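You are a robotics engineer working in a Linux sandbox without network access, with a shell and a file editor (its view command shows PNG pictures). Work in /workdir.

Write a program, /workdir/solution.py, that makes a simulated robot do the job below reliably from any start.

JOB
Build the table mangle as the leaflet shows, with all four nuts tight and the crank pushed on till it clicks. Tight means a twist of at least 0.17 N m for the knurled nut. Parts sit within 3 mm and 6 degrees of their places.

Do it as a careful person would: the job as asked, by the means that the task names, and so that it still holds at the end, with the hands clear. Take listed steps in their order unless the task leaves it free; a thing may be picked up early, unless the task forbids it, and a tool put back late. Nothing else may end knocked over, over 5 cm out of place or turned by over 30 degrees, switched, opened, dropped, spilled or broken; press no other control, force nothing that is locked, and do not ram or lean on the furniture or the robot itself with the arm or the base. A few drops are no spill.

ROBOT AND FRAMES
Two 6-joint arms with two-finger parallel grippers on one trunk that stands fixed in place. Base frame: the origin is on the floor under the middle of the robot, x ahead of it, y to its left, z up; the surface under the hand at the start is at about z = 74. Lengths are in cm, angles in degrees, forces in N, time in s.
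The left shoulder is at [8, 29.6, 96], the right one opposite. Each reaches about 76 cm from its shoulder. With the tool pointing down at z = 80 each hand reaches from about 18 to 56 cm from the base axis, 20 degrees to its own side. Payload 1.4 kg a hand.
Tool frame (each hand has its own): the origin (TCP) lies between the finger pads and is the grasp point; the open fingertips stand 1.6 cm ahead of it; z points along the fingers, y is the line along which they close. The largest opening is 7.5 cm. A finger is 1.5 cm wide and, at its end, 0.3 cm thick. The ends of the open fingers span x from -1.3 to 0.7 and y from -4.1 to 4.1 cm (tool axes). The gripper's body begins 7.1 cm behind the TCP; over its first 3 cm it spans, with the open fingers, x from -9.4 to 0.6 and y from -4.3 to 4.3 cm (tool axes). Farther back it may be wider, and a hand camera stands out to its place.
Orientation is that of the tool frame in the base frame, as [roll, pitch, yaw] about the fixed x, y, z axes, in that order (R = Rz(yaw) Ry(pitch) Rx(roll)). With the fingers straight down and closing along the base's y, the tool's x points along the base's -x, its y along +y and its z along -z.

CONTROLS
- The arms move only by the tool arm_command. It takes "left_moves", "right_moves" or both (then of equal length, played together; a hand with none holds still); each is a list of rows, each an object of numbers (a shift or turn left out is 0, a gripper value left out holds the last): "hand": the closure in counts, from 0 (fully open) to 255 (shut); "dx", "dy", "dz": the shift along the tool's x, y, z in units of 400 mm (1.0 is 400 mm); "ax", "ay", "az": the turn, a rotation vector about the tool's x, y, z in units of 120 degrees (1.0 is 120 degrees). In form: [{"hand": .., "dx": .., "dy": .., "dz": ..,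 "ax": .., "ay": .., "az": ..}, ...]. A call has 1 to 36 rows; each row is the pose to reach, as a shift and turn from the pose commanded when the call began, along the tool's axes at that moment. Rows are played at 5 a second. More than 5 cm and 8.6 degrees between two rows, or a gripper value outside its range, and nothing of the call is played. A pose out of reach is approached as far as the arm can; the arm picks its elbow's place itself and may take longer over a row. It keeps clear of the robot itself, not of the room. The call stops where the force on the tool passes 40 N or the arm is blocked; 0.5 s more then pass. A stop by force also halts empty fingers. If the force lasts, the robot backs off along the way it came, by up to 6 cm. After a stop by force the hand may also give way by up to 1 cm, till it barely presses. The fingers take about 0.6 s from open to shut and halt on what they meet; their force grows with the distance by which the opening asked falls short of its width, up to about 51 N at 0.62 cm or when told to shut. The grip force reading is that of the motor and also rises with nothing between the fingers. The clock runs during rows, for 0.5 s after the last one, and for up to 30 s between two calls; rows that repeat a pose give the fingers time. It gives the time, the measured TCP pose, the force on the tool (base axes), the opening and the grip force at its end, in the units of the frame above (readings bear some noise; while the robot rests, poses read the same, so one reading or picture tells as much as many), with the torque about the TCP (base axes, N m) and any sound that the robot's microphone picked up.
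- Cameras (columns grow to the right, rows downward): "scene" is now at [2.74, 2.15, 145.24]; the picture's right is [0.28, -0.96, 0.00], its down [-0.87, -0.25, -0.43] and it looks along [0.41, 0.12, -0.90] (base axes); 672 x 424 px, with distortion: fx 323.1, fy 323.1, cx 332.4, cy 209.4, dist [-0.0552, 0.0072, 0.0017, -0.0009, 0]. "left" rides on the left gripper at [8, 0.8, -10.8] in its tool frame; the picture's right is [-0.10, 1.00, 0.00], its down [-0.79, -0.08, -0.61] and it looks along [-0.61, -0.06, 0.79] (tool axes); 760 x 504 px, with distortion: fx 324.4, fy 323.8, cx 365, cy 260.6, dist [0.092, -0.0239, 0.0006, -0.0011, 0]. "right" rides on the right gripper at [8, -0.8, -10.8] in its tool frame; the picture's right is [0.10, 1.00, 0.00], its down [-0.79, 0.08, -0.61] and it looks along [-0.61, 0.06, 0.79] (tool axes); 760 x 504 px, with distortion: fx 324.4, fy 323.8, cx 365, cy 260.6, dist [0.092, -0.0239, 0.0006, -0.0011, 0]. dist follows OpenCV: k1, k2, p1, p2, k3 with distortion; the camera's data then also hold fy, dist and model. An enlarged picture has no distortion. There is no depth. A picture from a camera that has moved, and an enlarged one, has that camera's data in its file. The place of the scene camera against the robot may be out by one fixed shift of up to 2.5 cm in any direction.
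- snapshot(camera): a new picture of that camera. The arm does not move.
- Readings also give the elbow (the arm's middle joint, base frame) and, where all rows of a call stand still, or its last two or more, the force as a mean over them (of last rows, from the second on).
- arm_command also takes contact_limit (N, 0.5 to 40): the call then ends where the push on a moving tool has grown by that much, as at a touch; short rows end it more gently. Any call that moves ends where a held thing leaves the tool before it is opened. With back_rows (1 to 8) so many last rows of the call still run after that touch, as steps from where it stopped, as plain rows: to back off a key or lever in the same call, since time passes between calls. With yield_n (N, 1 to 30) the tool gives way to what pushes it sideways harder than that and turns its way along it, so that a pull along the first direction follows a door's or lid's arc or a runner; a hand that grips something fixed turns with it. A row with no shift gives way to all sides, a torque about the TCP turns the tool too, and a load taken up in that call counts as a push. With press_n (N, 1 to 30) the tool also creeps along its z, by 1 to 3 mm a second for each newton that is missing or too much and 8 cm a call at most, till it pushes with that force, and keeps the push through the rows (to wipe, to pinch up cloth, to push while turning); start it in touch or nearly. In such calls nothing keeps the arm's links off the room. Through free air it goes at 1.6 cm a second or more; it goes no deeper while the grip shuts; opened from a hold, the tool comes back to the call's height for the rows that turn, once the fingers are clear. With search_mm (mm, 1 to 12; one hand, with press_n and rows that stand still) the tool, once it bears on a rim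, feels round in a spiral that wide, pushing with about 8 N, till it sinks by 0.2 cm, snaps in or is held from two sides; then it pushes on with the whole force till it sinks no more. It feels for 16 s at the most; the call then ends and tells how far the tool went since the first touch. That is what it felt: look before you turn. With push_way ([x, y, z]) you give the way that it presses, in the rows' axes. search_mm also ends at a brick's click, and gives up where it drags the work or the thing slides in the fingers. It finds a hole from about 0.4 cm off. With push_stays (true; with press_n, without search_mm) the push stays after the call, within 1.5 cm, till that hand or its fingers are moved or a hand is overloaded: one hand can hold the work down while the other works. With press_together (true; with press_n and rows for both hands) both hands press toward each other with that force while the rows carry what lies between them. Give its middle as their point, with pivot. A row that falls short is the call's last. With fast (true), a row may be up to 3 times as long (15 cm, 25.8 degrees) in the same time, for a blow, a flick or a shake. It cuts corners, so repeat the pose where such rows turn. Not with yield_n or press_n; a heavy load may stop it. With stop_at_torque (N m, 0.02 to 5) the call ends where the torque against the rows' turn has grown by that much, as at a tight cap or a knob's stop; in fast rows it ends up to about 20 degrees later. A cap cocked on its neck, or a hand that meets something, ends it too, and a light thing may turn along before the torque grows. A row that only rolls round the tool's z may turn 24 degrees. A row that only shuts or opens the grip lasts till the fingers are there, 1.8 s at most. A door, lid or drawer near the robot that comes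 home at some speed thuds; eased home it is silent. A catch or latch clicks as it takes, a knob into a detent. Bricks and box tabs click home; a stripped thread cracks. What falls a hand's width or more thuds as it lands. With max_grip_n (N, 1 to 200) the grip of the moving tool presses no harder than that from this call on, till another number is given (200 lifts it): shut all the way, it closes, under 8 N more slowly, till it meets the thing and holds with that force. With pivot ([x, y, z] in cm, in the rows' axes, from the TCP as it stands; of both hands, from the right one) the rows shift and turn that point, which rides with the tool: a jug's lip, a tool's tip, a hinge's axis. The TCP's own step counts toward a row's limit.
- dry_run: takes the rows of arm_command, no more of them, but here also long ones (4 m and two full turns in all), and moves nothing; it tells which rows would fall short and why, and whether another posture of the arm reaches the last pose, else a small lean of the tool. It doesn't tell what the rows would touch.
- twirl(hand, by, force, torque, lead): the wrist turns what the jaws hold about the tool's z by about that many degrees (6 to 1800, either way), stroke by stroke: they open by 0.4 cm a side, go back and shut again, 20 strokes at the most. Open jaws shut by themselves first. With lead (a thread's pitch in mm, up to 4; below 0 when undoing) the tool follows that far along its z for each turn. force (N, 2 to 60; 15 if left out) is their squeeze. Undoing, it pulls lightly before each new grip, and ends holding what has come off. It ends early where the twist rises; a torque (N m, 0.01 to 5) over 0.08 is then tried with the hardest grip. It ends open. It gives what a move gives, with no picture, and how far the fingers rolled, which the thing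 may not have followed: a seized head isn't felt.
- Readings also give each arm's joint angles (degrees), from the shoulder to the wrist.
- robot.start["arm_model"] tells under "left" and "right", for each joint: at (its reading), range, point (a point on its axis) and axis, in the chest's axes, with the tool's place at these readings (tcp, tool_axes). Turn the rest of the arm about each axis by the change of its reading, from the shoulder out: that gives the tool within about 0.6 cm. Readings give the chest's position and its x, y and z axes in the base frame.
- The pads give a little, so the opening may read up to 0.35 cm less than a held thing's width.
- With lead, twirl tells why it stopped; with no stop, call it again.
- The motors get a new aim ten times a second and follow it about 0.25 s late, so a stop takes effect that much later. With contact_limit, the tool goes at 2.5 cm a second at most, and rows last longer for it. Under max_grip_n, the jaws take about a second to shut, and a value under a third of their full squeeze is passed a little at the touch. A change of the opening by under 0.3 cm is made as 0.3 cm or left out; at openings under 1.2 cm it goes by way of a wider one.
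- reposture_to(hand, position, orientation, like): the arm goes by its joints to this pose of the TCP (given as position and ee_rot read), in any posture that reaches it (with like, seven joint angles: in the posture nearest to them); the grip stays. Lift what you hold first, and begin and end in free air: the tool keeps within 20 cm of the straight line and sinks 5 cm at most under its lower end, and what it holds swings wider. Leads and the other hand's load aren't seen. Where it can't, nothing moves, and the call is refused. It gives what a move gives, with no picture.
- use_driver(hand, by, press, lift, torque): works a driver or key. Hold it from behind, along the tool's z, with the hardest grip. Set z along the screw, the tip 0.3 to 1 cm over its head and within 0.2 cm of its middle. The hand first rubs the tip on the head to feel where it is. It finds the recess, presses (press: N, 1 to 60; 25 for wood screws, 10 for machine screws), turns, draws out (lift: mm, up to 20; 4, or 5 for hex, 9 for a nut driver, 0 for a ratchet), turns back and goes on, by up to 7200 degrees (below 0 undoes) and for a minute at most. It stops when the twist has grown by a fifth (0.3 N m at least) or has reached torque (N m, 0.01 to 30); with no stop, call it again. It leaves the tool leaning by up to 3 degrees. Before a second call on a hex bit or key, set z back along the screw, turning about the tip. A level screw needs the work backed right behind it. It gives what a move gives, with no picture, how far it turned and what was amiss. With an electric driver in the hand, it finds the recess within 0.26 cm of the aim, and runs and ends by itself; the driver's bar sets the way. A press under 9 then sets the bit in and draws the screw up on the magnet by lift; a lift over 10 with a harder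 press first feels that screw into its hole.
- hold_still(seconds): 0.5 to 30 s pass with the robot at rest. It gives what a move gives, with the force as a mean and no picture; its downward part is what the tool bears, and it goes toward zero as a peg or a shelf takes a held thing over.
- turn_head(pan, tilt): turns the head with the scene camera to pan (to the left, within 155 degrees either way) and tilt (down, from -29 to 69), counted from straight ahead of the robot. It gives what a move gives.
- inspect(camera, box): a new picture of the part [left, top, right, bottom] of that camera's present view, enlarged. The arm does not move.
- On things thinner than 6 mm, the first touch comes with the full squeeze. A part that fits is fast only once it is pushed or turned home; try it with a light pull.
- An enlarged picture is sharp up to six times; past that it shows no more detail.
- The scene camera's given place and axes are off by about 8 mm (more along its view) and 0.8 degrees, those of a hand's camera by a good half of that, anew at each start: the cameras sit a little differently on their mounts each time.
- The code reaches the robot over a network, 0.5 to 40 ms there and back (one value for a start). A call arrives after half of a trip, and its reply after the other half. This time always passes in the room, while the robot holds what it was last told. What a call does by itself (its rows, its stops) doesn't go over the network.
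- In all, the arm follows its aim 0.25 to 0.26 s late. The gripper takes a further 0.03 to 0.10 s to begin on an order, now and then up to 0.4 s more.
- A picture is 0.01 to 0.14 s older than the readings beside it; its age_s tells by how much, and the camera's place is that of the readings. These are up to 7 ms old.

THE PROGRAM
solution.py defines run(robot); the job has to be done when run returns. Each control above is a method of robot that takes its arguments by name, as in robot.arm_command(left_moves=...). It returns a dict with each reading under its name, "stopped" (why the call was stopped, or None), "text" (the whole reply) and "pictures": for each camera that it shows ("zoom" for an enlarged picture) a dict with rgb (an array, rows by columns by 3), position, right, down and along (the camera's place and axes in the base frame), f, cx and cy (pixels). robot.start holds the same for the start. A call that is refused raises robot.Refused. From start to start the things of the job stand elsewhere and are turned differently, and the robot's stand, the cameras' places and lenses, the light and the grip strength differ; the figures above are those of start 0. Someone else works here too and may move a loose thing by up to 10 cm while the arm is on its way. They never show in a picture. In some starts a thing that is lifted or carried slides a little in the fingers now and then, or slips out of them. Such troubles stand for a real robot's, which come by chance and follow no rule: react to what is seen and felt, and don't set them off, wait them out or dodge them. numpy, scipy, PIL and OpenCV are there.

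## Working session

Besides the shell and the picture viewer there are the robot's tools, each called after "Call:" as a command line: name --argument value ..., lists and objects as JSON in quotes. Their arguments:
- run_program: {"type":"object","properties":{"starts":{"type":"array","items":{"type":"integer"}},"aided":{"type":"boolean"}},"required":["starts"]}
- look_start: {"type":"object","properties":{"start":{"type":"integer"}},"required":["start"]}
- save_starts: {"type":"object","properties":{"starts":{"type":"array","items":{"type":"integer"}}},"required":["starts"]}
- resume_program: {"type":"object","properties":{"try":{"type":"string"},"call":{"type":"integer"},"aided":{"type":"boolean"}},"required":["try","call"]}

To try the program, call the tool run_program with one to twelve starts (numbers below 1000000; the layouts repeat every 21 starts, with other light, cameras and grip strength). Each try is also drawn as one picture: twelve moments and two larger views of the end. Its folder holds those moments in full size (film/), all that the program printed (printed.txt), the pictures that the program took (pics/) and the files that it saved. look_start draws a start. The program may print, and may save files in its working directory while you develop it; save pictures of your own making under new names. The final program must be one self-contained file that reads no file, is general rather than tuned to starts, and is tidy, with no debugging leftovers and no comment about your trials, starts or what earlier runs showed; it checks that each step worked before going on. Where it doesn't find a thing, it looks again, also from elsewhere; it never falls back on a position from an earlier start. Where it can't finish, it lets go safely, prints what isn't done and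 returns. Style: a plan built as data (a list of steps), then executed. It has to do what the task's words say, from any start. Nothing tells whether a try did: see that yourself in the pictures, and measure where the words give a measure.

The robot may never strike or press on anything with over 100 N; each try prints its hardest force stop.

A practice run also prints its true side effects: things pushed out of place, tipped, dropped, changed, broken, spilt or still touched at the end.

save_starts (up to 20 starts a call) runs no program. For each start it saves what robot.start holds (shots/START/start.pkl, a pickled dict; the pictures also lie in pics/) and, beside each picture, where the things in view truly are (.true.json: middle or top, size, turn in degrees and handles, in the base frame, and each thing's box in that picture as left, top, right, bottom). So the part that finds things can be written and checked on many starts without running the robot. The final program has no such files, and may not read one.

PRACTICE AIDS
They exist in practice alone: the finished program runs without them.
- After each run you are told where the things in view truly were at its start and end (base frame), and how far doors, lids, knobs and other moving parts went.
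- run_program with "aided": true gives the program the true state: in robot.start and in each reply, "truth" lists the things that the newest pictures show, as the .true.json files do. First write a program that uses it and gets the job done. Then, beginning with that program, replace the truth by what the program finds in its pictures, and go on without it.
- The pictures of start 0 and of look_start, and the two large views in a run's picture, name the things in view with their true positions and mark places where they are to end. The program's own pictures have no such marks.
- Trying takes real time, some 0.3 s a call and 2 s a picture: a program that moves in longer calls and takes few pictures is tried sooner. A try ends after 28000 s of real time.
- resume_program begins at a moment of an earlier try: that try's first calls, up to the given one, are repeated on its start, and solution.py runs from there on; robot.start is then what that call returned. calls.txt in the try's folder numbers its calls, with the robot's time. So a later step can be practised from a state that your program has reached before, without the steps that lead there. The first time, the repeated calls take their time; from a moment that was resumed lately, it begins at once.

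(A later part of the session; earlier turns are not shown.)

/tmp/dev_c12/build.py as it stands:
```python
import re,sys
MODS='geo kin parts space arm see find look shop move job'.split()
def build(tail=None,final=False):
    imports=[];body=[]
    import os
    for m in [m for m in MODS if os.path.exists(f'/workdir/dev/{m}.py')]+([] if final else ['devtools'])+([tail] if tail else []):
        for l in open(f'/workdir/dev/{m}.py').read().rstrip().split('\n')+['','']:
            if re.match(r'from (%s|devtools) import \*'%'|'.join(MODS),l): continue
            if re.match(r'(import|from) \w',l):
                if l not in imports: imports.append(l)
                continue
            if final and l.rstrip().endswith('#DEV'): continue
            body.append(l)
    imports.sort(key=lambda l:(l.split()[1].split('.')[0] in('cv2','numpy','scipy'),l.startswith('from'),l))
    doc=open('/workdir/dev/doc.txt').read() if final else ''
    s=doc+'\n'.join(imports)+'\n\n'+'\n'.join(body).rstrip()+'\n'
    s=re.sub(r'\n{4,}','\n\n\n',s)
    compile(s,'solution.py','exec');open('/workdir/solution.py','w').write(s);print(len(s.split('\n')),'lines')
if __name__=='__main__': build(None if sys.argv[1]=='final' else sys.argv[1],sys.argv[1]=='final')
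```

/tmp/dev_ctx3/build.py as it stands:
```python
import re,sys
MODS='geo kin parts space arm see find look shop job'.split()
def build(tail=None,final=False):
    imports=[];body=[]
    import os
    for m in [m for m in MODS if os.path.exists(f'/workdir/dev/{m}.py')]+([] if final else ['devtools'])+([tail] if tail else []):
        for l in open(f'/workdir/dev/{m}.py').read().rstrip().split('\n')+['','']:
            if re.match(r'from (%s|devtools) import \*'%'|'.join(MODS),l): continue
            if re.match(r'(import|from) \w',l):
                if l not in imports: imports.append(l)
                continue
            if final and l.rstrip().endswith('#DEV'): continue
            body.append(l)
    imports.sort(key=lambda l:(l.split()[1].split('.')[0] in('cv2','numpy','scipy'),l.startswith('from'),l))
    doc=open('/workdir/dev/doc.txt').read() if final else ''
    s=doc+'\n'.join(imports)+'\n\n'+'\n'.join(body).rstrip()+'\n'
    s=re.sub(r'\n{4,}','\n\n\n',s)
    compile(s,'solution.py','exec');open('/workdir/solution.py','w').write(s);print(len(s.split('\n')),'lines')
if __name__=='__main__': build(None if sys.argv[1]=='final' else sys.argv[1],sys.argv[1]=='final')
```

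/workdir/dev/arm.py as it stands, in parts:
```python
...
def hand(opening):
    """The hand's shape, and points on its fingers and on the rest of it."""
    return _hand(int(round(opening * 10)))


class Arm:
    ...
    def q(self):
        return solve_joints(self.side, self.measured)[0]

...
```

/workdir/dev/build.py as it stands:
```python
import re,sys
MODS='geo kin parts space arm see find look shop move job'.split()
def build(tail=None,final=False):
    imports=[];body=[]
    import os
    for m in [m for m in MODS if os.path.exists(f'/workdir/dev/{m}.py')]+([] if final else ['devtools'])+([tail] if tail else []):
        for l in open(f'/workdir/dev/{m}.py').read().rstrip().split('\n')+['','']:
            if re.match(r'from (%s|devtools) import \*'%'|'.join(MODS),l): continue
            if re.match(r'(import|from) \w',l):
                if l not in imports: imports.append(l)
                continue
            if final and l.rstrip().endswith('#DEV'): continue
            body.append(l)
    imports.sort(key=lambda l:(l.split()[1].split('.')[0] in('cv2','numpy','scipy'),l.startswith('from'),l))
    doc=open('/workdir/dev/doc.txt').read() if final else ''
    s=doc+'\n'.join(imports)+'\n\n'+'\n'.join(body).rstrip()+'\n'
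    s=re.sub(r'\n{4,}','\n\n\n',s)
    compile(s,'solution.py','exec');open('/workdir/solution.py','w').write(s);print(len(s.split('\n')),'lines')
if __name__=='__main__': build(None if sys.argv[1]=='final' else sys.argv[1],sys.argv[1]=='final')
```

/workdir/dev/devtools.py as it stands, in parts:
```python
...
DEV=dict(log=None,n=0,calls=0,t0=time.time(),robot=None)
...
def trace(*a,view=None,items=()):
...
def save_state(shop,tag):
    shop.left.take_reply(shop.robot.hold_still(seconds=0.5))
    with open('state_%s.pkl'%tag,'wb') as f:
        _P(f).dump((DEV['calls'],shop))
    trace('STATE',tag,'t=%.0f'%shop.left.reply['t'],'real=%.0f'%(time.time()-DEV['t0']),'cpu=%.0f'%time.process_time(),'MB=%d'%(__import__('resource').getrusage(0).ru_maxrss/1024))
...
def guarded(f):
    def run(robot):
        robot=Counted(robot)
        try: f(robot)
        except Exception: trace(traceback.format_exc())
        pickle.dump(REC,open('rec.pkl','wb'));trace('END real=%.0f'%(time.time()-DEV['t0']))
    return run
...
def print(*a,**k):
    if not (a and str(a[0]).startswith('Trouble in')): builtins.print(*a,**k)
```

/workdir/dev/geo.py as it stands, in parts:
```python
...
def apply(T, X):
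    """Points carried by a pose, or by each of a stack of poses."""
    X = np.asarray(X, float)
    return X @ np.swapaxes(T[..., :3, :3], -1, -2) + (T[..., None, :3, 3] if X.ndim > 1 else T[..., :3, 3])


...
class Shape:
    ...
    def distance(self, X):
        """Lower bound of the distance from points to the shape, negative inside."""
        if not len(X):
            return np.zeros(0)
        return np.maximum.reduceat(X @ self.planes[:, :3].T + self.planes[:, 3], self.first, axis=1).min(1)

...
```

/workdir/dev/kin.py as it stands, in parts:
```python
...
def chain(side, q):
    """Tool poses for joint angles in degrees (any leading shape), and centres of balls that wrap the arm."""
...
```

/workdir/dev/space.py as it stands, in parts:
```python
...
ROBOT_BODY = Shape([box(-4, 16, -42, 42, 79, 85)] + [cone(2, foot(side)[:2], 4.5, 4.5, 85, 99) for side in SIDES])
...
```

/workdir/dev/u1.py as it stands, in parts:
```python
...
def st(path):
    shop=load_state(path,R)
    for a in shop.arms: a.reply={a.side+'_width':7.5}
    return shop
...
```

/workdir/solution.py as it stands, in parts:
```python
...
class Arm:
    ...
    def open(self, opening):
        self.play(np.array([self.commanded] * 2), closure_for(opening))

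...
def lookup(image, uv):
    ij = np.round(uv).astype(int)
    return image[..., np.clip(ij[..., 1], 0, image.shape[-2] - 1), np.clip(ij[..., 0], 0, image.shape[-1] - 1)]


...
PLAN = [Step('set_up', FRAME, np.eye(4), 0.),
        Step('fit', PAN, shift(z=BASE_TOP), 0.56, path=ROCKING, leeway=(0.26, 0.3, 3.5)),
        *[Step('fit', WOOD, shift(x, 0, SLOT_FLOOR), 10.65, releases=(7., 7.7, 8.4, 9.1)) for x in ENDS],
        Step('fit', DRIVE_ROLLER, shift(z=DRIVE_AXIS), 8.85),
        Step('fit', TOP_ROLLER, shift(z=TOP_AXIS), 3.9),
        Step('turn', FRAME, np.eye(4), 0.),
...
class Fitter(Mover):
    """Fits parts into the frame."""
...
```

```bash
cd /workdir/dev; export PYTHONPATH=.:$PYTHONPATH; sed -n '/^def do_steps/,/^def /p;/^def trace/,/^def /p;/^def guarded/,/^def /p' devtools.py; cat > names.py <<'E'
import ast,builtins,symtable,importlib.util,re
src=open('/workdir/solution.py').read()
spec=importlib.util.spec_from_file_location('sol','/workdir/solution.py');m=importlib.util.module_from_spec(spec);spec.loader.exec_module(m)
def walk(t):
    for s in t.get_symbols():
        if s.is_global() and s.is_referenced() and not hasattr(m,s.get_name()) and not hasattr(builtins,s.get_name()): print('UNDEFINED',s.get_name(),t.get_name())
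        if t.get_type()=='function' and s.is_local() and not s.is_referenced() and not s.is_parameter() and not s.get_name().startswith(('_','.')):
            def used(tt): return any((s.get_name() in c.get_identifiers() and c.lookup(s.get_name()).is_free()) for c in tt.get_children())
            if not used(t): print('unused local',s.get_name(),t.get_name())
    for c in t.get_children(): walk(c)
walk(symtable.symtable(src,'s','exec'))
words=re.findall(r'\w+',src)
from collections import Counter
C=Counter(words)
tree=ast.parse(src)
print('once:',[n for n in vars(m) if C[n]==1],[n.name for n in ast.walk(tree) if isinstance(n,ast.FunctionDef) and C[n.name]==1])
E
python3 build.py final; python3 names.py
```

```text
def trace(*a,view=None,items=()):
    if DEV['log'] is None: DEV['log']=open('log.txt','w');os.makedirs('dbg',exist_ok=True)
    def f(x):
        if isinstance(x,(float,np.floating)): return '%.2f'%x
        if isinstance(x,tuple): return '('+' '.join(map(f,x))+')'
        if isinstance(x,np.ndarray) and x.ndim==1: return '['+' '.join('%.2f'%v for v in x)+']'
        return str(x)
    s='c%d %s'%(DEV['calls'],' '.join(map(f,a)))
    if view is not None:
        DEV['n']+=1;s+=' #%d'%DEV['n'];cv2.imwrite('dbg/%03d.jpg'%DEV['n'],overlay(view,items)[...,::-1],[1,85])
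        pickle.dump(dict(call=getattr(view,'call',None),T=view.T,f=view.f,c=view.c,tool=getattr(view,'tool',None),width=getattr(view,'width',None),items=[T for _,T in items],text=s),open('dbg/%03d.pkl'%DEV['n'],'wb'))
    print(s,file=DEV['log'],flush=True)
class Counted:
    def __init__(s,r): s._r=r;s.start=r.start;s.Refused=r.Refused;s.truth={}
    def __getattr__(s,name):
        f=getattr(s._r,name)
        def g(**k):
            r=f(**k);DEV['calls']+=1;s.last=r
            if r.get('truth'): s.truth=r['truth']
            if r.get('stopped') or name in('twirl',) or any(w in r.get('text','') for w in('sound','click','thud','crack','heard','short','reach','clear','itself')): trace('REPLY',name,{a:b for a,b in k.items() if 'moves' not in a},' | '.join(l for l in r['text'].split('\n') if not l.startswith(('left_','right_','chest','head','truth','left joints','right joints')))[:600])
            return r
        return g
_look=Arm.look
def _look2(self,*a,**k):
def guarded(f):
    def run(robot):
        robot=Counted(robot)
        try: f(robot)
        except Exception: trace(traceback.format_exc())
        pickle.dump(REC,open('rec.pkl','wb'));trace('END real=%.0f'%(time.time()-DEV['t0']))
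    return run
def dbg_view(run,n):
def do_steps(shop,robot,steps,tries=4):
    for i in steps:
        trace('STEP',i,PLAN[i].action,PLAN[i].kind.name)
        try: shop.persist(getattr(shop,PLAN[i].action),PLAN[i],tries=tries)
        except Exception as e:
            trace('FAILED',i,traceback.format_exc() if not isinstance(e,Trouble) else e)
            try: shop.recover(e)
            except Exception: trace(traceback.format_exc())
            if i<6 or i==22: raise
        try:
            if robot.truth and i: truth(robot,PLAN[i].kind.name,*['roller','crank']*(i>20))
        except IndexError: pass
        save_state(shop,str(i))
import builtins
def print(*a,**k):
3415 lines
UNDEFINED a top
UNDEFINED x top
UNDEFINED T top
UNDEFINED s top
UNDEFINED grip top
UNDEFINED width top
UNDEFINED cost top
UNDEFINED lean top
UNDEFINED g top
UNDEFINED flip top
UNDEFINED z top
UNDEFINED y top
UNDEFINED side top
UNDEFINED sign top
UNDEFINED loop top
UNDEFINED b top
UNDEFINED hold top
UNDEFINED pitch top
UNDEFINED roll top
UNDEFINED force top
UNDEFINED step top
unused local turn between
unused local way between
unused local reach fit_pose
unused local zs bearing_solids
unused local x0 bearing_solids
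unused local x1 bearing_solids
unused local y bearing_solids
unused local k genexpr
unused local count rest
unused local q push
unused local ways back_off
unused local reach find_mount
unused local reaches best_fit
unused local strength ridges
unused local angle ridges
unused local labels table
unused local y seat_misread
unused local out relief
unused local ray survey
unused local eye sight
unused local relief put_down
unused local cost bring
unused local of_frame see_frame
unused local stray hook_for
unused local relief clear_away
unused local home seats
unused local shape seats
unused local q approach
unused local relief approach
unused local load approach
unused local corners see_fitted
unused local cost poke
unused local length stroke_angles
unused local station tighten
once: ['__name__', 'TIP'] ['__getitem__']
```

```bash
cd /workdir/dev; export PYTHONPATH=.:$PYTHONPATH; tail -5 devtools.py; cat > e14.py <<'E'
from devtools import *
_persist=Fitter.persist
def _persist2(self,action,*a,**k):
    if not (a and isinstance(a[0],Step)): return _persist(self,action,*a,**k)
    i=PLAN.index(a[0]);DEV['shop']=self
    if i==0: save_state(self,'map')
    trace('STEP',i,a[0].action,a[0].kind.name)
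    try: _persist(self,action,*a,**k)
    except Trouble as e:
        trace('FAILED',i,e);save_state(self,'fail');raise
    save_state(self,str(i))
Fitter.persist=_persist2
run=guarded(run)
E
python3 build.py e14; cd ..; python3 -c "
import solution as s; print(s.run, s.Fitter.persist)"; mkdir -p bak/c20; cp dev/*.py dev/doc.txt bak/c20/; df -h /workdir | tail -1; du -sh runs; free -m | head -2
```

```text
        except IndexError: pass
        save_state(shop,str(i))
import builtins
def print(*a,**k):
    if not (a and str(a[0]).startswith('Trouble in')): builtins.print(*a,**k)
3601 lines
<function guarded.<locals>.run at 0x7f1b3d0b2980> <function _persist2 at 0x7f1b3d0b28e0>
/dev/vda        252G  6.7G   75G   9% /
5.1G	runs
               total        used        free      shared  buff/cache   available
Mem:            3984         438        3420          13         390        3546
```

Call:
run_program --starts '[100,122,86,20,70,77,90]'

```text
start 100: the program ran to its end; ended at 4536 s after 2925 calls; force stops 0; side effects: none; picture: runs/055_start100/film.png
truly, at the start (base frame, cm): mangle frame middle [47.6, 20.5, 84.7], turned 108.0 degrees; drip pan middle [31.6, 68.5, 75.0], turned 71.0 degrees; drive roller middle [43.8, 43.1, 77.4], turned 86.0 degrees; top roller middle [42.9, 51.9, 77.4], turned -94.0 degrees; wooden bearing middle [21.3, 0.5, 75.1], turned 176.0 degrees; brass bearing middle [62.0, -16.0, 76.1], turned -141.0 degrees; coil spring middle [27.0, -22.5, 76.2], turned 107.0 degrees; feed board middle [39.5, -12.0, 74.6], turned -90.0 degrees; wooden bearing middle [46.2, -4.3, 75.1], turned 119.0 degrees; brass bearing middle [57.8, -2.9, 76.1], turned 7.0 degrees; coil spring middle [36.2, -3.4, 75.3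], turned 138.0 degrees; feed board middle [54.7, -20.4, 74.6], turned -92.0 degrees; top rail middle [25.8, 19.9, 75.9], turned -92.0 degrees; knurled nut middle [29.6, -32.6, 74.8], turned 75.0 degrees; knurled nut middle [47.0, -11.8, 74.8], turned 174.0 degrees; knurled nut middle [25.1, -13.2, 75.7], turned 108.0 degrees
truly, at the end (base frame, cm): mangle frame middle [42.9, 19.7, 84.7], turned 85.0 degrees; drip pan middle [42.9, 19.6, 76.4], turned -95.0 degrees; drive roller middle [42.9, 18.2, 82.2], turned -5.0 degrees; top roller middle [42.9, 19.7, 87.1], turned 175.0 degrees; wooden bearing middle [44.0, 32.2, 80.7], turned 85.0 degrees; brass bearing middle [41.9, 7.2, 89.6], turned -95.0 degrees; coil spring middle [41.9, 7.2, 91.8], turned 167.0 degrees; feed board middle [49.9, 19.1, 83.0], turned -95.0 degrees; wooden bearing middle [42.0, 7.2, 80.7], turned 85.0 degrees; brass bearing middle [43.9, 32.1, 89.6], turned 85.0 degrees; coil spring middle [43.9, 32.1, 91.8], turned 119.0 degrees; feed board middle [49.8, 19.1, 84.2], turned 85.0 degrees; top rail middle [42.9, 19.6, 95.2], turned -94.0 degrees; knurled nut middle [39.0, 7.5, 94.9], turned 162.0 degrees; knurled nut middle [46.8, 31.9, 94.9], turned 164.0 degrees; knurled nut middle [44.8, 7.0, 94.9], turned 147.0 degrees
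Gave up: the feed board is no longer where it was. Not done: fit (feed board), fit (feed board), fit (crank), click (crank), centre (drive roller), hang (crank).

start 122: the program ran to its end; ended at 3086 s after 1793 calls; force stops 0; side effects: none; picture: runs/055_start122/film.png
truly, at the start (base frame, cm): mangle frame middle [38.7, 53.9, 84.7], turned -54.0 degrees; drip pan middle [-8.6, 75.0, 75.0], turned -16.0 degrees; drive roller middle [18.1, 64.5, 77.4], turned 134.0 degrees; wooden bearing middle [39.7, 11.8, 75.1], turned -156.0 degrees; brass bearing middle [51.4, 35.5, 76.1], turned 160.0 degrees; coil spring middle [57.7, 2.7, 75.3], turned 97.0 degrees; feed board middle [54.1, 23.0, 74.6], turned -45.0 degrees; wooden bearing middle [64.3, 3.5, 75.1], turned 49.0 degrees; brass bearing middle [43.4, 17.0, 77.0], turned -64.0 degrees; coil spring middle [66.6, 9.0, 75.3], turned 122.0 degrees; feed board middle [64.2, 32.9, 74.6], turned -48.0 degrees; top rail middle [25.0, 41.5, 75.9], turned -50.0 degrees; knurled nut middle [73.2, 13.8, 74.8], turned 43.0 degrees; knurled nut middle [50.3, 0.6, 74.8], turned 117.0 degrees; knurled nut middle [62.3, 25.8, 74.8], turned -102.0 degrees; knurled nut middle [36.7, 27.9, 74.8], turned 76.0 degrees
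truly, at the end (base frame, cm): mangle frame middle [36.4, 50.8, 84.7], turned -36.0 degrees; drip pan middle [36.5, 50.9, 76.4], turned -36.0 degrees; drive roller middle [37.4, 50.0, 82.2], turned -126.0 degrees; top roller middle [36.4, 50.8, 87.1], turned 54.0 degrees; wooden bearing middle [26.3, 58.2, 80.7], turned -36.0 degrees; brass bearing middle [46.5, 43.4, 89.6], turned 144.0 degrees; feed board middle [32.1, 45.2, 83.0], turned -36.0 degrees; brass bearing middle [26.4, 58.3, 89.6], turned -36.0 degrees; feed board middle [40.5, 56.5, 83.0], turned -36.0 degrees; top rail middle [36.5, 50.8, 95.2], turned 144.0 degrees; knurled nut middle [48.2, 45.7, 94.9], turned 34.0 degrees; knurled nut middle [28.0, 60.6, 94.9], turned -165.0 degrees; knurled nut middle [44.7, 41.1, 94.9], turned -108.0 degrees; knurled nut middle [24.6, 55.9, 94.9], turned 71.0 degrees; crank middle [19.6, 61.2, 76.4], turned -145.0 degrees; roller cradle middle [13.9, 66.6, 74.8], turned -47.0 degrees
Gave up: the left arm was stopped: it would meet the robot itself. Not done: fit (crank), click (crank), centre (drive roller), hang (crank).

start 86: the program ran to its end; ended at 2313 s after 1481 calls; force stops 6, the hardest at 46 N; side effects: none; picture: runs/055_start86/film.png
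truly, at the start (base frame, cm): mangle frame middle [56.2, 41.4, 84.7], turned -172.0 degrees; drip pan middle [39.6, 83.6, 75.0], turned 48.0 degrees; drive roller middle [44.2, 57.6, 77.4], turned 90.0 degrees; top roller middle [42.9, 66.3, 77.4], turned -90.0 degrees; wooden bearing middle [34.8, -2.7, 76.0], turned 33.0 degrees; brass bearing middle [50.6, 19.1, 76.1], turned -91.0 degrees; coil spring middle [64.1, -6.6, 75.3], turned 112.0 degrees; feed board middle [44.5, 13.6, 74.6], turned -92.0 degrees; wooden bearing middle [45.0, -20.3, 75.1], turned -31.0 degrees; brass bearing middle [52.2, -14.3, 76.1], turned -32.0 degrees; coil spring middle [44.6, -14.3, 75.3], turned 172.0 degrees; feed board middle [57.6, 5.6, 74.6], turned -92.0 degrees; top rail middle [32.0, 36.4, 75.9], turned -85.0 degrees; knurled nut middle [33.1, 18.2, 74.8], turned 10.0 degrees; knurled nut middle [29.1, -7.2, 75.7], turned 117.0 degrees; knurled nut middle [32.8, 7.9, 75.7], turned -95.0 degrees
truly, at the end (base frame, cm): mangle frame middle [43.5, 33.6, 84.7], turned 141.0 degrees; drip pan middle [43.5, 33.7, 76.4], turned -39.0 degrees; drive roller middle [44.6, 32.8, 82.2], turned 51.0 degrees; top roller middle [43.4, 33.6, 87.1], turned -129.0 degrees; wooden bearing middle [53.2, 25.8, 80.7], turned 141.0 degrees; brass bearing middle [53.2, 25.7, 89.6], turned -39.0 degrees; coil spring middle [53.3, 25.6, 91.8], turned 88.0 degrees; feed board middle [44.1, -24.0, 74.6], turned 180.0 degrees; wooden bearing middle [33.7, 41.5, 80.7], turned -39.0 degrees; brass bearing middle [33.7, 41.4, 89.6], turned -39.0 degrees; coil spring middle [33.8, 41.3, 91.8], turned -121.0 degrees; feed board middle [57.6, 5.6, 74.6], turned -92.0 degrees; top rail middle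 [43.4, 33.7, 95.2], turned 141.0 degrees; knurled nut middle [33.1, 18.2, 74.8], turned 10.0 degrees; knurled nut middle [29.1, -7.2, 75.7], turned 117.0 degrees; knurled nut middle [32.8, 7.9, 75.7], turned -95.0 degrees
Gave up: the nut is not to be made out on its stud. Not done: tighten (knurled nut), fit (knurled nut), tighten (knurled nut), fit (knurled nut), tighten (knurled nut), fit (knurled nut), tighten (knurled nut), fit (feed board), fit (feed board), fit (crank), click (crank), centre (drive roller), hang (crank).

start 20: the program ran to its end; ended at 2907 s after 1625 calls; force stops 0; side effects: none; picture: runs/055_start20/film.png
truly, at the start (base frame, cm): mangle frame middle [58.9, 20.2, 84.7], turned -103.0 degrees; drip pan middle [40.3, 69.4, 75.0], turned 52.0 degrees; drive roller middle [53.6, 42.8, 77.4], turned 89.0 degrees; top roller middle [52.4, 51.5, 77.4], turned -91.0 degrees; wooden bearing middle [53.3, -31.4, 75.1], turned -89.0 degrees; brass bearing middle [39.6, -29.2, 76.1], turned -180.0 degrees; coil spring middle [60.1, -12.5, 75.3], turned 165.0 degrees; feed board middle [49.5, -12.0, 74.6], turned -90.0 degrees; wooden bearing middle [39.4, -8.8, 76.0], turned -8.0 degrees; brass bearing middle [33.3, -10.2, 76.5], turned 137.0 degrees; coil spring middle [38.4, -18.6, 76.2], turned -105.0 degrees; feed board middle [65.8, -15.4, 74.6], turned -89.0 degrees; top rail middle [37.3, 20.1, 75.9], turned -89.0 degrees; knurled nut middle [58.1, -4.5, 74.8], turned -2.0 degrees; knurled nut middle [55.8, -9.2, 74.8], turned -88.0 degrees; knurled nut middle [54.9, -36.0, 74.8], turned -85.0 degrees
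truly, at the end (base frame, cm): mangle frame middle [43.0, 21.5, 84.7], turned -101.0 degrees; drip pan middle [42.9, 21.5, 76.4], turned -101.0 degrees; drive roller middle [42.7, 20.2, 82.2], turned -11.0 degrees; top roller middle [43.0, 21.7, 87.2], turned 169.0 degrees; brass bearing middle [40.5, 9.2, 89.6], turned 79.0 degrees; coil spring middle [45.4, 33.7, 91.9], turned 131.0 degrees; feed board middle [49.8, 20.1, 83.0], turned 79.0 degrees; wooden bearing middle [40.5, 9.2, 80.7], turned 79.0 degrees; brass bearing middle [45.4, 33.7, 89.7], turned -101.0 degrees; feed board middle [36.1, 22.9, 83.0], turned -101.0 degrees; top rail middle [42.9, 21.4, 95.2], turned -101.0 degrees; knurled nut middle [42.6, 34.3, 94.9], turned -67.0 degrees; knurled nut middle [48.3, 33.2, 94.9], turned -137.0 degrees; knurled nut middle [43.3, 8.7, 94.9], turned -32.0 degrees; knurled nut middle [37.7, 9.8, 94.9], turned -140.0 degrees; crank middle [39.2, 2.0, 79.3], turned -11.0 degrees
The mangle is built.

start 70: the program ran to its end; ended at 2231 s after 1222 calls; force stops 0; side effects: mg nut2 is still touched; picture: runs/055_start70/film.png
truly, at the start (base frame, cm): mangle frame middle [46.8, 14.6, 84.7], turned 167.0 degrees; drip pan middle [32.2, 58.0, 75.0], turned 18.0 degrees; drive roller middle [47.1, 35.9, 77.4], turned 92.0 degrees; top roller middle [45.4, 44.5, 77.4], turned -88.0 degrees; wooden bearing middle [54.7, -5.0, 75.1], turned -40.0 degrees; brass bearing middle [41.8, -10.4, 76.1], turned -25.0 degrees; coil spring middle [38.3, -29.7, 75.3], turned -132.0 degrees; feed board middle [34.5, -17.0, 74.6], turned -90.0 degrees; wooden bearing middle [43.0, -22.3, 75.1], turned -94.0 degrees; brass bearing middle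 [21.4, -23.9, 77.0], turned -59.0 degrees; coil spring middle [22.8, -36.2, 75.3], turned -87.0 degrees; feed board middle [48.5, -17.0, 74.6], turned -90.0 degrees; top rail middle [23.1, 26.4, 75.9], turned 87.0 degrees; knurled nut middle [18.7, 2.3, 74.8], turned 40.0 degrees; knurled nut middle [34.7, -44.5, 74.8], turned -56.0 degrees; knurled nut middle [16.9, -3.2, 74.8], turned -108.0 degrees
truly, at the end (base frame, cm): mangle frame middle [36.4, 14.2, 84.7], turned -102.0 degrees; drip pan middle [36.3, 14.2, 76.4], turned 78.0 degrees; drive roller middle [36.1, 13.0, 82.2], turned -12.0 degrees; top roller middle [36.5, 14.3, 87.1], turned 168.0 degrees; brass bearing middle [38.9, 26.5, 89.6], turned 78.0 degrees; coil spring middle [38.9, 26.4, 91.8], turned 41.0 degrees; feed board middle [34.5, -17.0, 74.6], turned -90.0 degrees; wooden bearing middle [33.9, 2.0, 80.7], turned 78.0 degrees; feed board middle [48.5, -17.0, 74.6], turned -90.0 degrees; top rail middle [36.4, 14.2, 95.2], turned -102.0 degrees; knurled nut middle [41.8, 25.9, 94.9], turned 176.0 degrees; knurled nut middle [36.7, 1.4, 94.9], turned 144.0 degrees; crank middle [51.8, 56.1, 75.3], turned -76.0 degrees; wide peg board middle [23.5, -17.0, 74.9], turned -90.0 degrees
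Gave up: the left arm was stopped: it would meet the robot itself. Not done: fit (knurled nut), tighten (knurled nut), fit (feed board), fit (feed board), fit (crank), click (crank), centre (drive roller), hang (crank).

start 77: the program ran to its end; ended at 564 s after 275 calls; force stops 0; side effects: none; picture: runs/055_start77/film.png
truly, at the start (base frame, cm): mangle frame middle [60.5, 16.4, 84.7], turned 179.0 degrees; drive roller middle [52.5, 35.0, 77.4], turned 88.0 degrees; top roller middle [51.4, 43.8, 77.4], turned -92.0 degrees; wooden bearing middle [47.4, -26.7, 75.1], turned -35.0 degrees; brass bearing middle [32.8, -15.7, 77.0], turned 133.0 degrees; coil spring middle [20.8, -17.1, 75.3], turned 16.0 degrees; feed board middle [39.5, -12.0, 74.6], turned -90.0 degrees; wooden bearing middle [37.1, 16.6, 75.1], turned 144.0 degrees; brass bearing middle [38.9, 8.0, 76.1], turned -54.0 degrees; coil spring middle [48.6, -9.3, 75.3], turned -19.0 degrees; feed board middle [56.9, -11.5, 74.6], turned -103.0 degrees; top rail middle [27.3, 22.1, 75.9], turned -88.0 degrees; knurled nut middle [40.5, -29.7, 74.8], turned -38.0 degrees; knurled nut middle [44.8, -0.9, 74.8], turned -69.0 degrees; knurled nut middle [44.3, -21.6, 74.8], turned 86.0 degrees; knurled nut middle [47.4, -15.2, 74.8], turned 162.0 degrees
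truly, at the end (base frame, cm): mangle frame middle [42.2, 16.0, 84.7], turned 168.0 degrees; drip pan middle [34.0, 67.3, 75.0], turned -114.0 degrees; drive roller middle [52.5, 35.0, 77.4], turned 88.0 degrees; top roller middle [51.4, 43.8, 77.4], turned -92.0 degrees; wooden bearing middle [47.4, -26.7, 75.1], turned -35.0 degrees; brass bearing middle [32.8, -15.7, 77.0], turned 133.0 degrees; coil spring middle [20.8, -17.1, 75.3], turned 16.0 degrees; feed board middle [39.5, -12.0, 74.6], turned -90.0 degrees; wooden bearing middle [23.9, 45.8, 75.1], turned -60.0 degrees; brass bearing middle [46.7, 53.8, 76.1], turned 0.0 degrees; coil spring middle [48.6, -9.3, 75.3], turned -19.0 degrees; feed board middle [56.9, -11.5, 74.6], turned -103.0 degrees; top rail middle [38.3, 56.1, 75.9], turned -150.0 degrees; knurled nut middle [40.5, -29.7, 74.8], turned -38.0 degrees; knurled nut middle [44.8, -0.9, 74.8], turned -69.0 degrees; knurled nut middle [44.3, -21.6, 74.8], turned 86.0 degrees
Gave up: the left arm was stopped: it would meet the robot itself. Not done: set_up (frame), fit (drip pan), fit (wooden bearing), fit (wooden bearing), fit (drive roller), fit (top roller), turn (frame), fit (brass bearing), fit (brass bearing), fit (spring), fit (spring), fit (top rail), fit (knurled nut), tighten (knurled nut), fit (knurled nut), tighten (knurled nut), fit (knurled nut), tighten (knurled nut), fit (knurled nut), tighten (knurled nut), fit (feed board), fit (feed board), fit (crank), click (crank), centre (drive roller), hang (crank).

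start 90: the program ran to its end; ended at 1378 s after 797 calls; force stops 2, the hardest at 46 N; side effects: none; picture: runs/055_start90/film.png
truly, at the start (base frame, cm): mangle frame middle [57.8, 28.7, 84.7], turned -169.0 degrees; drip pan middle [27.7, 72.2, 75.0], turned -30.0 degrees; drive roller middle [38.5, 47.2, 77.4], turned 88.0 degrees; top roller middle [37.5, 55.9, 77.4], turned -92.0 degrees; wooden bearing middle [19.1, -21.5, 75.5], turned 93.0 degrees; brass bearing middle [44.5, 10.5, 76.1], turned 172.0 degrees; coil spring middle [36.6, 8.8, 75.3], turned -64.0 degrees; feed board middle [38.9, -19.2, 74.6], turned 93.0 degrees; wooden bearing middle [32.2, -19.7, 75.1], turned -88.0 degrees; brass bearing middle [29.2, -9.4, 76.5], turned 159.0 degrees; coil spring middle [36.6, -0.4, 75.3], turned -70.0 degrees; feed board middle [47.1, -9.1, 74.6], turned -93.0 degrees; top rail middle [19.4, 24.6, 75.9], turned 91.0 degrees; knurled nut middle [21.9, -16.1, 75.7], turned 135.0 degrees; knurled nut middle [35.6, 4.7, 74.8], turned 94.0 degrees; knurled nut middle [55.0, -0.6, 74.8], turned 20.0 degrees
truly, at the end (base frame, cm): mangle frame middle [43.4, 25.7, 84.7], turned -94.0 degrees; drip pan middle [43.3, 25.6, 76.4], turned 86.0 degrees; drive roller middle [43.3, 24.5, 82.2], turned -4.0 degrees; top roller middle [43.3, 25.7, 87.1], turned -4.0 degrees; brass bearing middle [42.4, 13.2, 89.6], turned -94.0 degrees; coil spring middle [44.4, 38.2, 91.8], turned -74.0 degrees; feed board middle [38.9, -19.2, 74.6], turned 93.0 degrees; wooden bearing middle [42.4, 13.2, 80.7], turned 86.0 degrees; brass bearing middle [44.4, 38.2, 89.6], turned -94.0 degrees; coil spring middle [42.5, 13.1, 91.8], turned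 -32.0 degrees; feed board middle [47.1, -9.1, 74.6], turned -93.0 degrees; top rail middle [22.8, 40.3, 75.9], turned 100.0 degrees; knurled nut middle [21.9, -16.1, 75.7], turned 135.0 degrees; knurled nut middle [35.6, 4.7, 74.8], turned 94.0 degrees; knurled nut middle [55.0, -0.6, 74.8], turned 20.0 degrees; knurled nut middle [27.4, -30.4, 74.8], turned 9.0 degrees
Gave up: no grip is to be had on the top rail. Not done: fit (top rail), fit (knurled nut), tighten (knurled nut), fit (knurled nut), tighten (knurled nut), fit (knurled nut), tighten (knurled nut), fit (knurled nut), tighten (knurled nut), fit (feed board), fit (feed board), fit (crank), click (crank), centre (drive roller), hang (crank).
```

```bash
cd /workdir; for s in 77 70 122; do echo == $s; n=$(grep 'FAILED' runs/055_start$s/log.txt | cut -d' ' -f1 | tr -d c); W=215 ./L 055_start$s $((n-62)) $((n+20)) ' (sided|room|rest|side|rock|stroke|lower|ERR|small|drag|frame) ' | sed 's/hand out of reach, approached as far as the arm can//; s/REPLY arm_command//; s/the arm would meet the//' | head -34; done; grep -h END runs/055*/log.txt
```

```text
== 77
c205 dragged [3.42 1.53 .31]
c205 ways 10.04 3
c205 way [(7, 180, 14), (3, -149, 8), (5, 75, 12)] []
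c228 dragged [1.43 -1.57 -3.47]
c228 ways 9.98 3
c228 way [(4, 105, 12), (3, -105, 6), (5, 75, 6)] []
c240  {} t: 528.8 | left : row 8 (row 8:  robot's body; short by .4 cm and 1.0 degrees) | stops so far: 1
c244  {} t: 532.9 | left : row 1 (row 1:  robot's body; short by .9 cm and .0 degrees) | stops so far: 1
c244 TROUBLE the left arm was stopped: it would meet the robot itself
c245  {} t: 533.6 | left : row 1 (row 1:  robot's body; short by 1.0 cm and .0 degrees) | stops so far: 1
c245 TROUBLE the left arm was stopped: it would meet the robot itself
c246  {} t: 534.4 | left : row 1 (row 1:  robot's body; short by 1.0 cm and .0 degrees) | stops so far: 1
c246 TROUBLE the left arm was stopped: it would meet the robot itself
c247  {} t: 535.2 | left : row 1 (row 1:  robot's body; short by .9 cm and .0 degrees) | stops so far: 1
c247 TROUBLE the left arm was stopped: it would meet the robot itself
c248  {} t: 536.0 | left : row 1 (row 1:  robot's body; short by 1.0 cm and .0 degrees) | stops so far: 1
c248 TROUBLE the left arm was stopped: it would meet the robot itself
c249  {} t: 536.8 | left : row 1 (row 1:  robot's body; short by 1.0 cm and .0 degrees) | stops so far: 1
c249 TROUBLE the left arm was stopped: it would meet the robot itself
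c250  {} t: 537.5 | left : row 1 (row 1:  robot's body; short by 1.0 cm and .0 degrees) | stops so far: 1
c250 TROUBLE the left arm was stopped: it would meet the robot itself
c251  {} t: 538.3 | left : row 1 (row 1:  robot's body; short by 1.0 cm and .0 degrees) | stops so far: 1
c251 TROUBLE the left arm was stopped: it would meet the robot itself
c252  {} t: 539.1 | left : row 1 (row 1:  robot's body; short by 1.0 cm and .0 degrees) | stops so far: 1
c252 TROUBLE the left arm was stopped: it would meet the robot itself
c253  {} t: 539.9 | left : row 1 (row 1:  robot's body; short by 1.0 cm and .0 degrees) | stops so far: 1
c253 TROUBLE the left arm was stopped: it would meet the robot itself
c254  {} t: 540.7 | left : row 1 (row 1:  robot's body; short by 1.0 cm and .0 degrees) | stops so far: 1
c254 TROUBLE the left arm was stopped: it would meet the robot itself
c255  {} t: 541.5 | left : row 1 (row 1:  robot's body; short by 1.0 cm and .0 degrees) | stops so far: 1
c255 TROUBLE the left arm was stopped: it would meet the robot itself
c256  {} t: 542.2 | left : row 1 (row 1:  robot's body; short by 1.0 cm and .0 degrees) | stops so far: 1
c256 TROUBLE the left arm was stopped: it would meet the robot itself
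c257  {} t: 543.0 | left : row 1 (row 1:  robot's body; short by 1.0 cm and .0 degrees) | stops so far: 1
== 70
c1157 nut .68 .15 #364
c1166  {'max_grip_n': 25.0, 'stop_at_torque': .18} t: 2173.6 | stopped in row 11 (left hand): the torque grew by the amount asked; the commanded pose is now the measured one
c1168 nut .78 .04 #366
c1176 twists [.16 .24 .19 .24 .31 .45]
c1180 STATE 17 t=2188 real=2903 cpu=303 MB=529
c1180 STEP 18 fit nut
c1180 legs nut 1 8.23 left leans -15.00 -14.72 [16.96 -3.23 74.80] [36.20 27.15 94.73]
c1183 refine nut 0 [0 0 0] 0 #367
c1183 confirm nut 0 0
c1188 gripped nut 2.17 57.60 [-.06 -.12 -.02 .07 .18 -.05]
c1190  {} t: 2204.3 | left : row 1 (row 1:  robot's body; short by .6 cm and .0 degrees)
c1190 TROUBLE the left arm was stopped: it would meet the robot itself
c1191  {} t: 2205.1 | left : row 1 (row 1:  robot's body; short by 1.0 cm and .0 degrees)
c1191 TROUBLE the left arm was stopped: it would meet the robot itself
c1192  {} t: 2205.9 | left : row 1 (row 1:  robot's body; short by 1.0 cm and .0 degrees)
c1192 TROUBLE the left arm was stopped: it would meet the robot itself
c1193  {} t: 2206.7 | left : row 1 (row 1:  robot's body; short by 1.0 cm and .0 degrees)
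c1193 TROUBLE the left arm was stopped: it would meet the robot itself
c1194  {} t: 2207.5 | left : row 1 (row 1:  robot's body; short by 1.0 cm and .0 degrees)
c1194 TROUBLE the left arm was stopped: it would meet the robot itself
c1195  {} t: 2208.3 | left : row 1 (row 1:  robot's body; short by 1.0 cm and .0 degrees)
c1195 TROUBLE the left arm was stopped: it would meet the robot itself
c1196  {} t: 2209.1 | left : row 1 (row 1:  robot's body; short by .9 cm and .0 degrees)
c1196 TROUBLE the left arm was stopped: it would meet the robot itself
c1197  {} t: 2209.9 | left : row 1 (row 1:  robot's body; short by 1.0 cm and .0 degrees)
c1197 TROUBLE the left arm was stopped: it would meet the robot itself
c1198  {} t: 2210.7 | left : row 1 (row 1:  robot's body; short by 1.0 cm and .0 degrees)
c1198 TROUBLE the left arm was stopped: it would meet the robot itself
c1199  {} t: 2211.5 | left : row 1 (row 1:  robot's body; short by 1.0 cm and .0 degrees)
c1199 TROUBLE the left arm was stopped: it would meet the robot itself
c1200  {} t: 2212.3 | left : row 1 (row 1:  robot's body; short by 1.0 cm and .0 degrees)
c1200 TROUBLE the left arm was stopped: it would meet the robot itself
c1201  {} t: 2213.2 | left : row 1 (row 1:  robot's body; short by 1.0 cm and .0 degrees)
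c1201 TROUBLE the left arm was stopped: it would meet the robot itself
== 122
c1728 small
c1728 missing crank #647
c1731 small
c1731 missing crank #648
c1734 small
c1734 missing crank #649
c1737 small
c1737 missing #650
c1737 nudge crank 3.02 left [6.93 4.00 0] [1.89 1.32 1.83] [-.31 .38 -.87] True
c1739  {} t: 2949.6 | left : row 9 (row 9:  robot's body; short by .9 cm and 7.0 degrees)
c1740 TROUBLE the left arm was stopped: it would meet the robot itself
c1740 nudge crank 2.56 left [5.66 5.66 0] [2.51 1.64 1.85] [-.32 -.01 -.95] True
c1743 refine crank .14 [-1.13 -.31 .02] 1.89 #651
c1743 refine crank .33 [-3.37 -.09 0] 17.31 #652
c1743 confirm crank .16 .26
c1743 TROUBLE the crank is no longer where it was
c1756 small
c1756 missing crank #653
c1756 fallen crank .19 .33 [17.68 25.51 75.54] #654
c1760 small
c1760 missing #655
c1760 legs crank 2 16.89 left leans -10.11 -10 [17.80 34.49 75.29] [31.83 31.33 75.28]
c1762  {} t: 3002.7 | left : row 13 (row 13:  robot's body; short by 1.1 cm and 3.0 degrees)
c1763 TROUBLE the left arm was stopped: it would meet the robot itself
c1763 legs crank 2 20.89 left leans -10.11 -10 [17.80 34.49 75.29] [29.84 29.27 75.28]
c1764  {} t: 3010.6 | left : row 12 (row 12:  robot's body; short by 1.8 cm and 4.0 degrees)
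c1765 TROUBLE the left arm was stopped: it would meet the robot itself
c1765 legs crank 2 24.88 left leans -10.11 -10 [17.80 34.49 75.29] [28.84 27.27 75.28]
c1766  {} t: 3017.1 | left : row 7 (row 7:  robot's body; short by 1.1 cm and 5.0 degrees)
c1767 TROUBLE the left arm was stopped: it would meet the robot itself
c1767 legs crank 2 28.92 left leans -10.11 -10 [17.80 34.49 75.29] [30.84 30.27 75.28]
c1768  {} t: 3022.2 | left : row 5 (row 5:  robot's body; short by 1.8 cm and 6.0 degrees)
c1769 TROUBLE the left arm was stopped: it would meet the robot itself
c1769 legs crank 2 32.89 left leans -10.11 -10 [17.80 34.49 75.29] [31.83 31.33 75.28]
c2925 END real=5717
c1793 END real=4284
c1625 END real=3874
c1222 END real=2950
c275 END real=728
c1481 END real=2720
c797 END real=1716
```

```bash
cd /workdir/dev; export PYTHONPATH=.:$PYTHONPATH; sed -n 1,75p space.py; grep -n -A8 '^ROBOT_BODY\|^TRUNK' parts.py kin.py; cat > t_q.py <<'E'
from u5 import *
for r in ('70','77','122'):
    s=st(f'055_start{r}/state_fail.pkl');a=s.left
    _,f,b=hand(a.opening)
    for name,T in (('read',a.measured),('true',a.T)):
        P=np.vstack([f,b]);X=apply(T,P);d=ROBOT_BODY.distance(X);i=d.argmin()
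        print(r,name,T[:3,3].round(1),'z',T[:3,2].round(2),'x',T[:3,0].round(2),'d',d[i].round(2),'tool',P[i].round(1),'at',X[i].round(1),'open',a.opening)
    print(a.q.round(0),chain('left',a.q)[1].round(0).tolist())
E
python3 t_q.py
```

```text
from parts import *

# ---------------------------------------------------------------- free space

CELL, CORNER, CELLS = 0.2, np.array([-40., -90.]), (720, 1040)
ROBOT_BODY = Shape([box(-4, 16, -42, 42, 79, 85)] + [cone(2, foot(side)[:2], 4.5, 4.5, 85, 99) for side in SIDES])
ROBOT_NECK = Shape([cone(2, (0, 0), 5, 5, 85, 152)])


def cell_of(X):
    ij = np.round((X[..., :2] - CORNER) / CELL).astype(int)
    return np.clip(ij[..., 0], 0, CELLS[0] - 1), np.clip(ij[..., 1], 0, CELLS[1] - 1)


def stamp(heights, shape, T):
    """Raises a height map to the top of a shape."""
    for solid in shape.solids:
        corners = apply(T, solid.corners)
        (i0, i1), (j0, j1) = cell_of(np.array([corners.min(0) - CELL, corners.max(0) + CELL]))
        x, y = np.ogrid[i0:i1 + 1, j0:j1 + 1]
        top, bottom = np.inf, -np.inf
        for a, b, c, d in solid.planes @ inv(T):
            z = (CELL / 2 * math.hypot(a, b) - d - a * (x * CELL + CORNER[0]) - b * (y * CELL + CORNER[1]))
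            if c >= 0:
                top = np.minimum(top, z / max(c, 1e-6))
            else:
                bottom = np.maximum(bottom, z / min(c, -1e-6))
        top = np.where(top >= bottom, np.minimum(top, corners[:, 2].max()), 0)
        heights[i0:i1 + 1, j0:j1 + 1] = np.maximum(heights[i0:i1 + 1, j0:j1 + 1], top)


def disc(radius):
    n = int(radius + 0.5)
    return (np.hypot(*np.ogrid[-n:n + 1, -n:n + 1]) <= radius + 0.3).astype(np.uint8)


class Relief:
    """Height map of the table, the robot's trunk and some shapes."""

    def __init__(self, items, trunk=True):
        self.heights = np.full(CELLS, TABLE, np.float32)
        for shape, T in items + [(ROBOT_BODY, np.eye(4)), (ROBOT_NECK, np.eye(4))] * trunk:
            stamp(self.heights, shape, T)
        self._swollen = {}

    def under(self, X, radius):
        """The greatest height within a radius of each point."""
        pool = 1 if radius < 1.5 else 4
        if radius not in self._swollen:
            heights = self.heights.reshape(CELLS[0] // pool, pool, -1, pool).max((1, 3))
            self._swollen[radius] = cv2.dilate(heights, disc(radius / CELL / pool))
        i, j = cell_of(X)
        return self._swollen[radius][i // pool, j // pool]

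    def clear(self, X, radius, above=None):
        """Whether balls about the points (last but one axis) all stay above the relief."""
        return (X[..., 2] - (radius if above is None else above) > self.under(X, radius)).all(-1)


def line_of(a, b, pace):
    """Steps from a to b, both included, none longer than pace in any coordinate."""
    return np.linspace(a, b, max(1, math.ceil(np.max(np.abs(b - a) / pace))) + 1)


def find_route(a, b, free, pace, spread, rng, tries=500):
    """Corners of a short route from a to b along which free holds, or None."""
    def open_between(p, q):
        steps = line_of(p, q, pace)[1:-1]
        return not len(steps) or (free(steps[::3]).all() and free(steps).all())

    def length(route):
        return np.linalg.norm(np.diff(route, axis=0) / pace, axis=1).sum()

    if open_between(a, b):
        return [a, b]
70 read [17.5 -3.3 80.2] z [-0.24  0.02 -0.97] x [-0.97  0.03  0.24] d 0.35 tool [ 0.6 -4.   1.4] at [16.4 -7.2 78.9] open 7.5
70 true [17.3 -3.2 80. ] z [-0.26  0.   -0.97] x [-0.97 -0.01  0.26] d 0.28 tool [0.6 4.  1.4] at [16.3  0.8 78.8] open 7.5
[60. 40. 96. 52. 79. 57.] [[16.0, 14.0, 116.0], [26.0, -5.0, 103.0], [26.0, -4.0, 95.0], [28.0, -7.0, 95.0], [29.0, -10.0, 94.0], [20.0, 6.0, 116.0], [22.0, 3.0, 112.0], [24.0, -1.0, 107.0], [13.0, 19.0, 109.0]]
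77 read [27.9 22.1 87.1] z [ 0.55 -0.07 -0.83] x [-0.81  0.21 -0.56] d 3.31 tool [ 10.4   2.1 -12. ] at [13.3 27.2 91.4] open 7.5
77 true [27.8 22.5 86.6] z [ 0.52 -0.08 -0.85] x [-0.83  0.21 -0.53] d 3.26 tool [ 10.4   2.1 -12. ] at [13.4 27.6 91.4] open 7.5
[ 25. -25. 153.  19. 100.   9.] [[-2.0, 34.0, 120.0], [19.0, 24.0, 110.0], [22.0, 22.0, 103.0], [25.0, 21.0, 105.0], [28.0, 20.0, 107.0], [5.0, 30.0, 121.0], [10.0, 28.0, 117.0], [14.0, 26.0, 114.0], [1.0, 32.0, 112.0]]
122 read [17.  42.5 86.8] z [-0.05 -0.13 -0.99] x [-0.99 -0.09  0.06] d 0.94 tool [ 0.6 -3.9  1.4] at [16.7 38.4 85.9] open 7.5
122 true [17.3 42.1 86.9] z [-0.06 -0.15 -0.99] x [-0.99 -0.08  0.07] d 1.08 tool [ 0.6 -3.9  1.4] at [16.9 38.  86.1] open 7.5
[-43.  -2. 135.  55.  86. -38.] [[7.0, 31.0, 122.0], [23.0, 46.0, 110.0], [22.0, 45.0, 103.0], [25.0, 47.0, 103.0], [27.0, 50.0, 102.0], [13.0, 36.0, 123.0], [16.0, 39.0, 119.0], [19.0, 42.0, 115.0], [7.0, 31.0, 113.0]]
```

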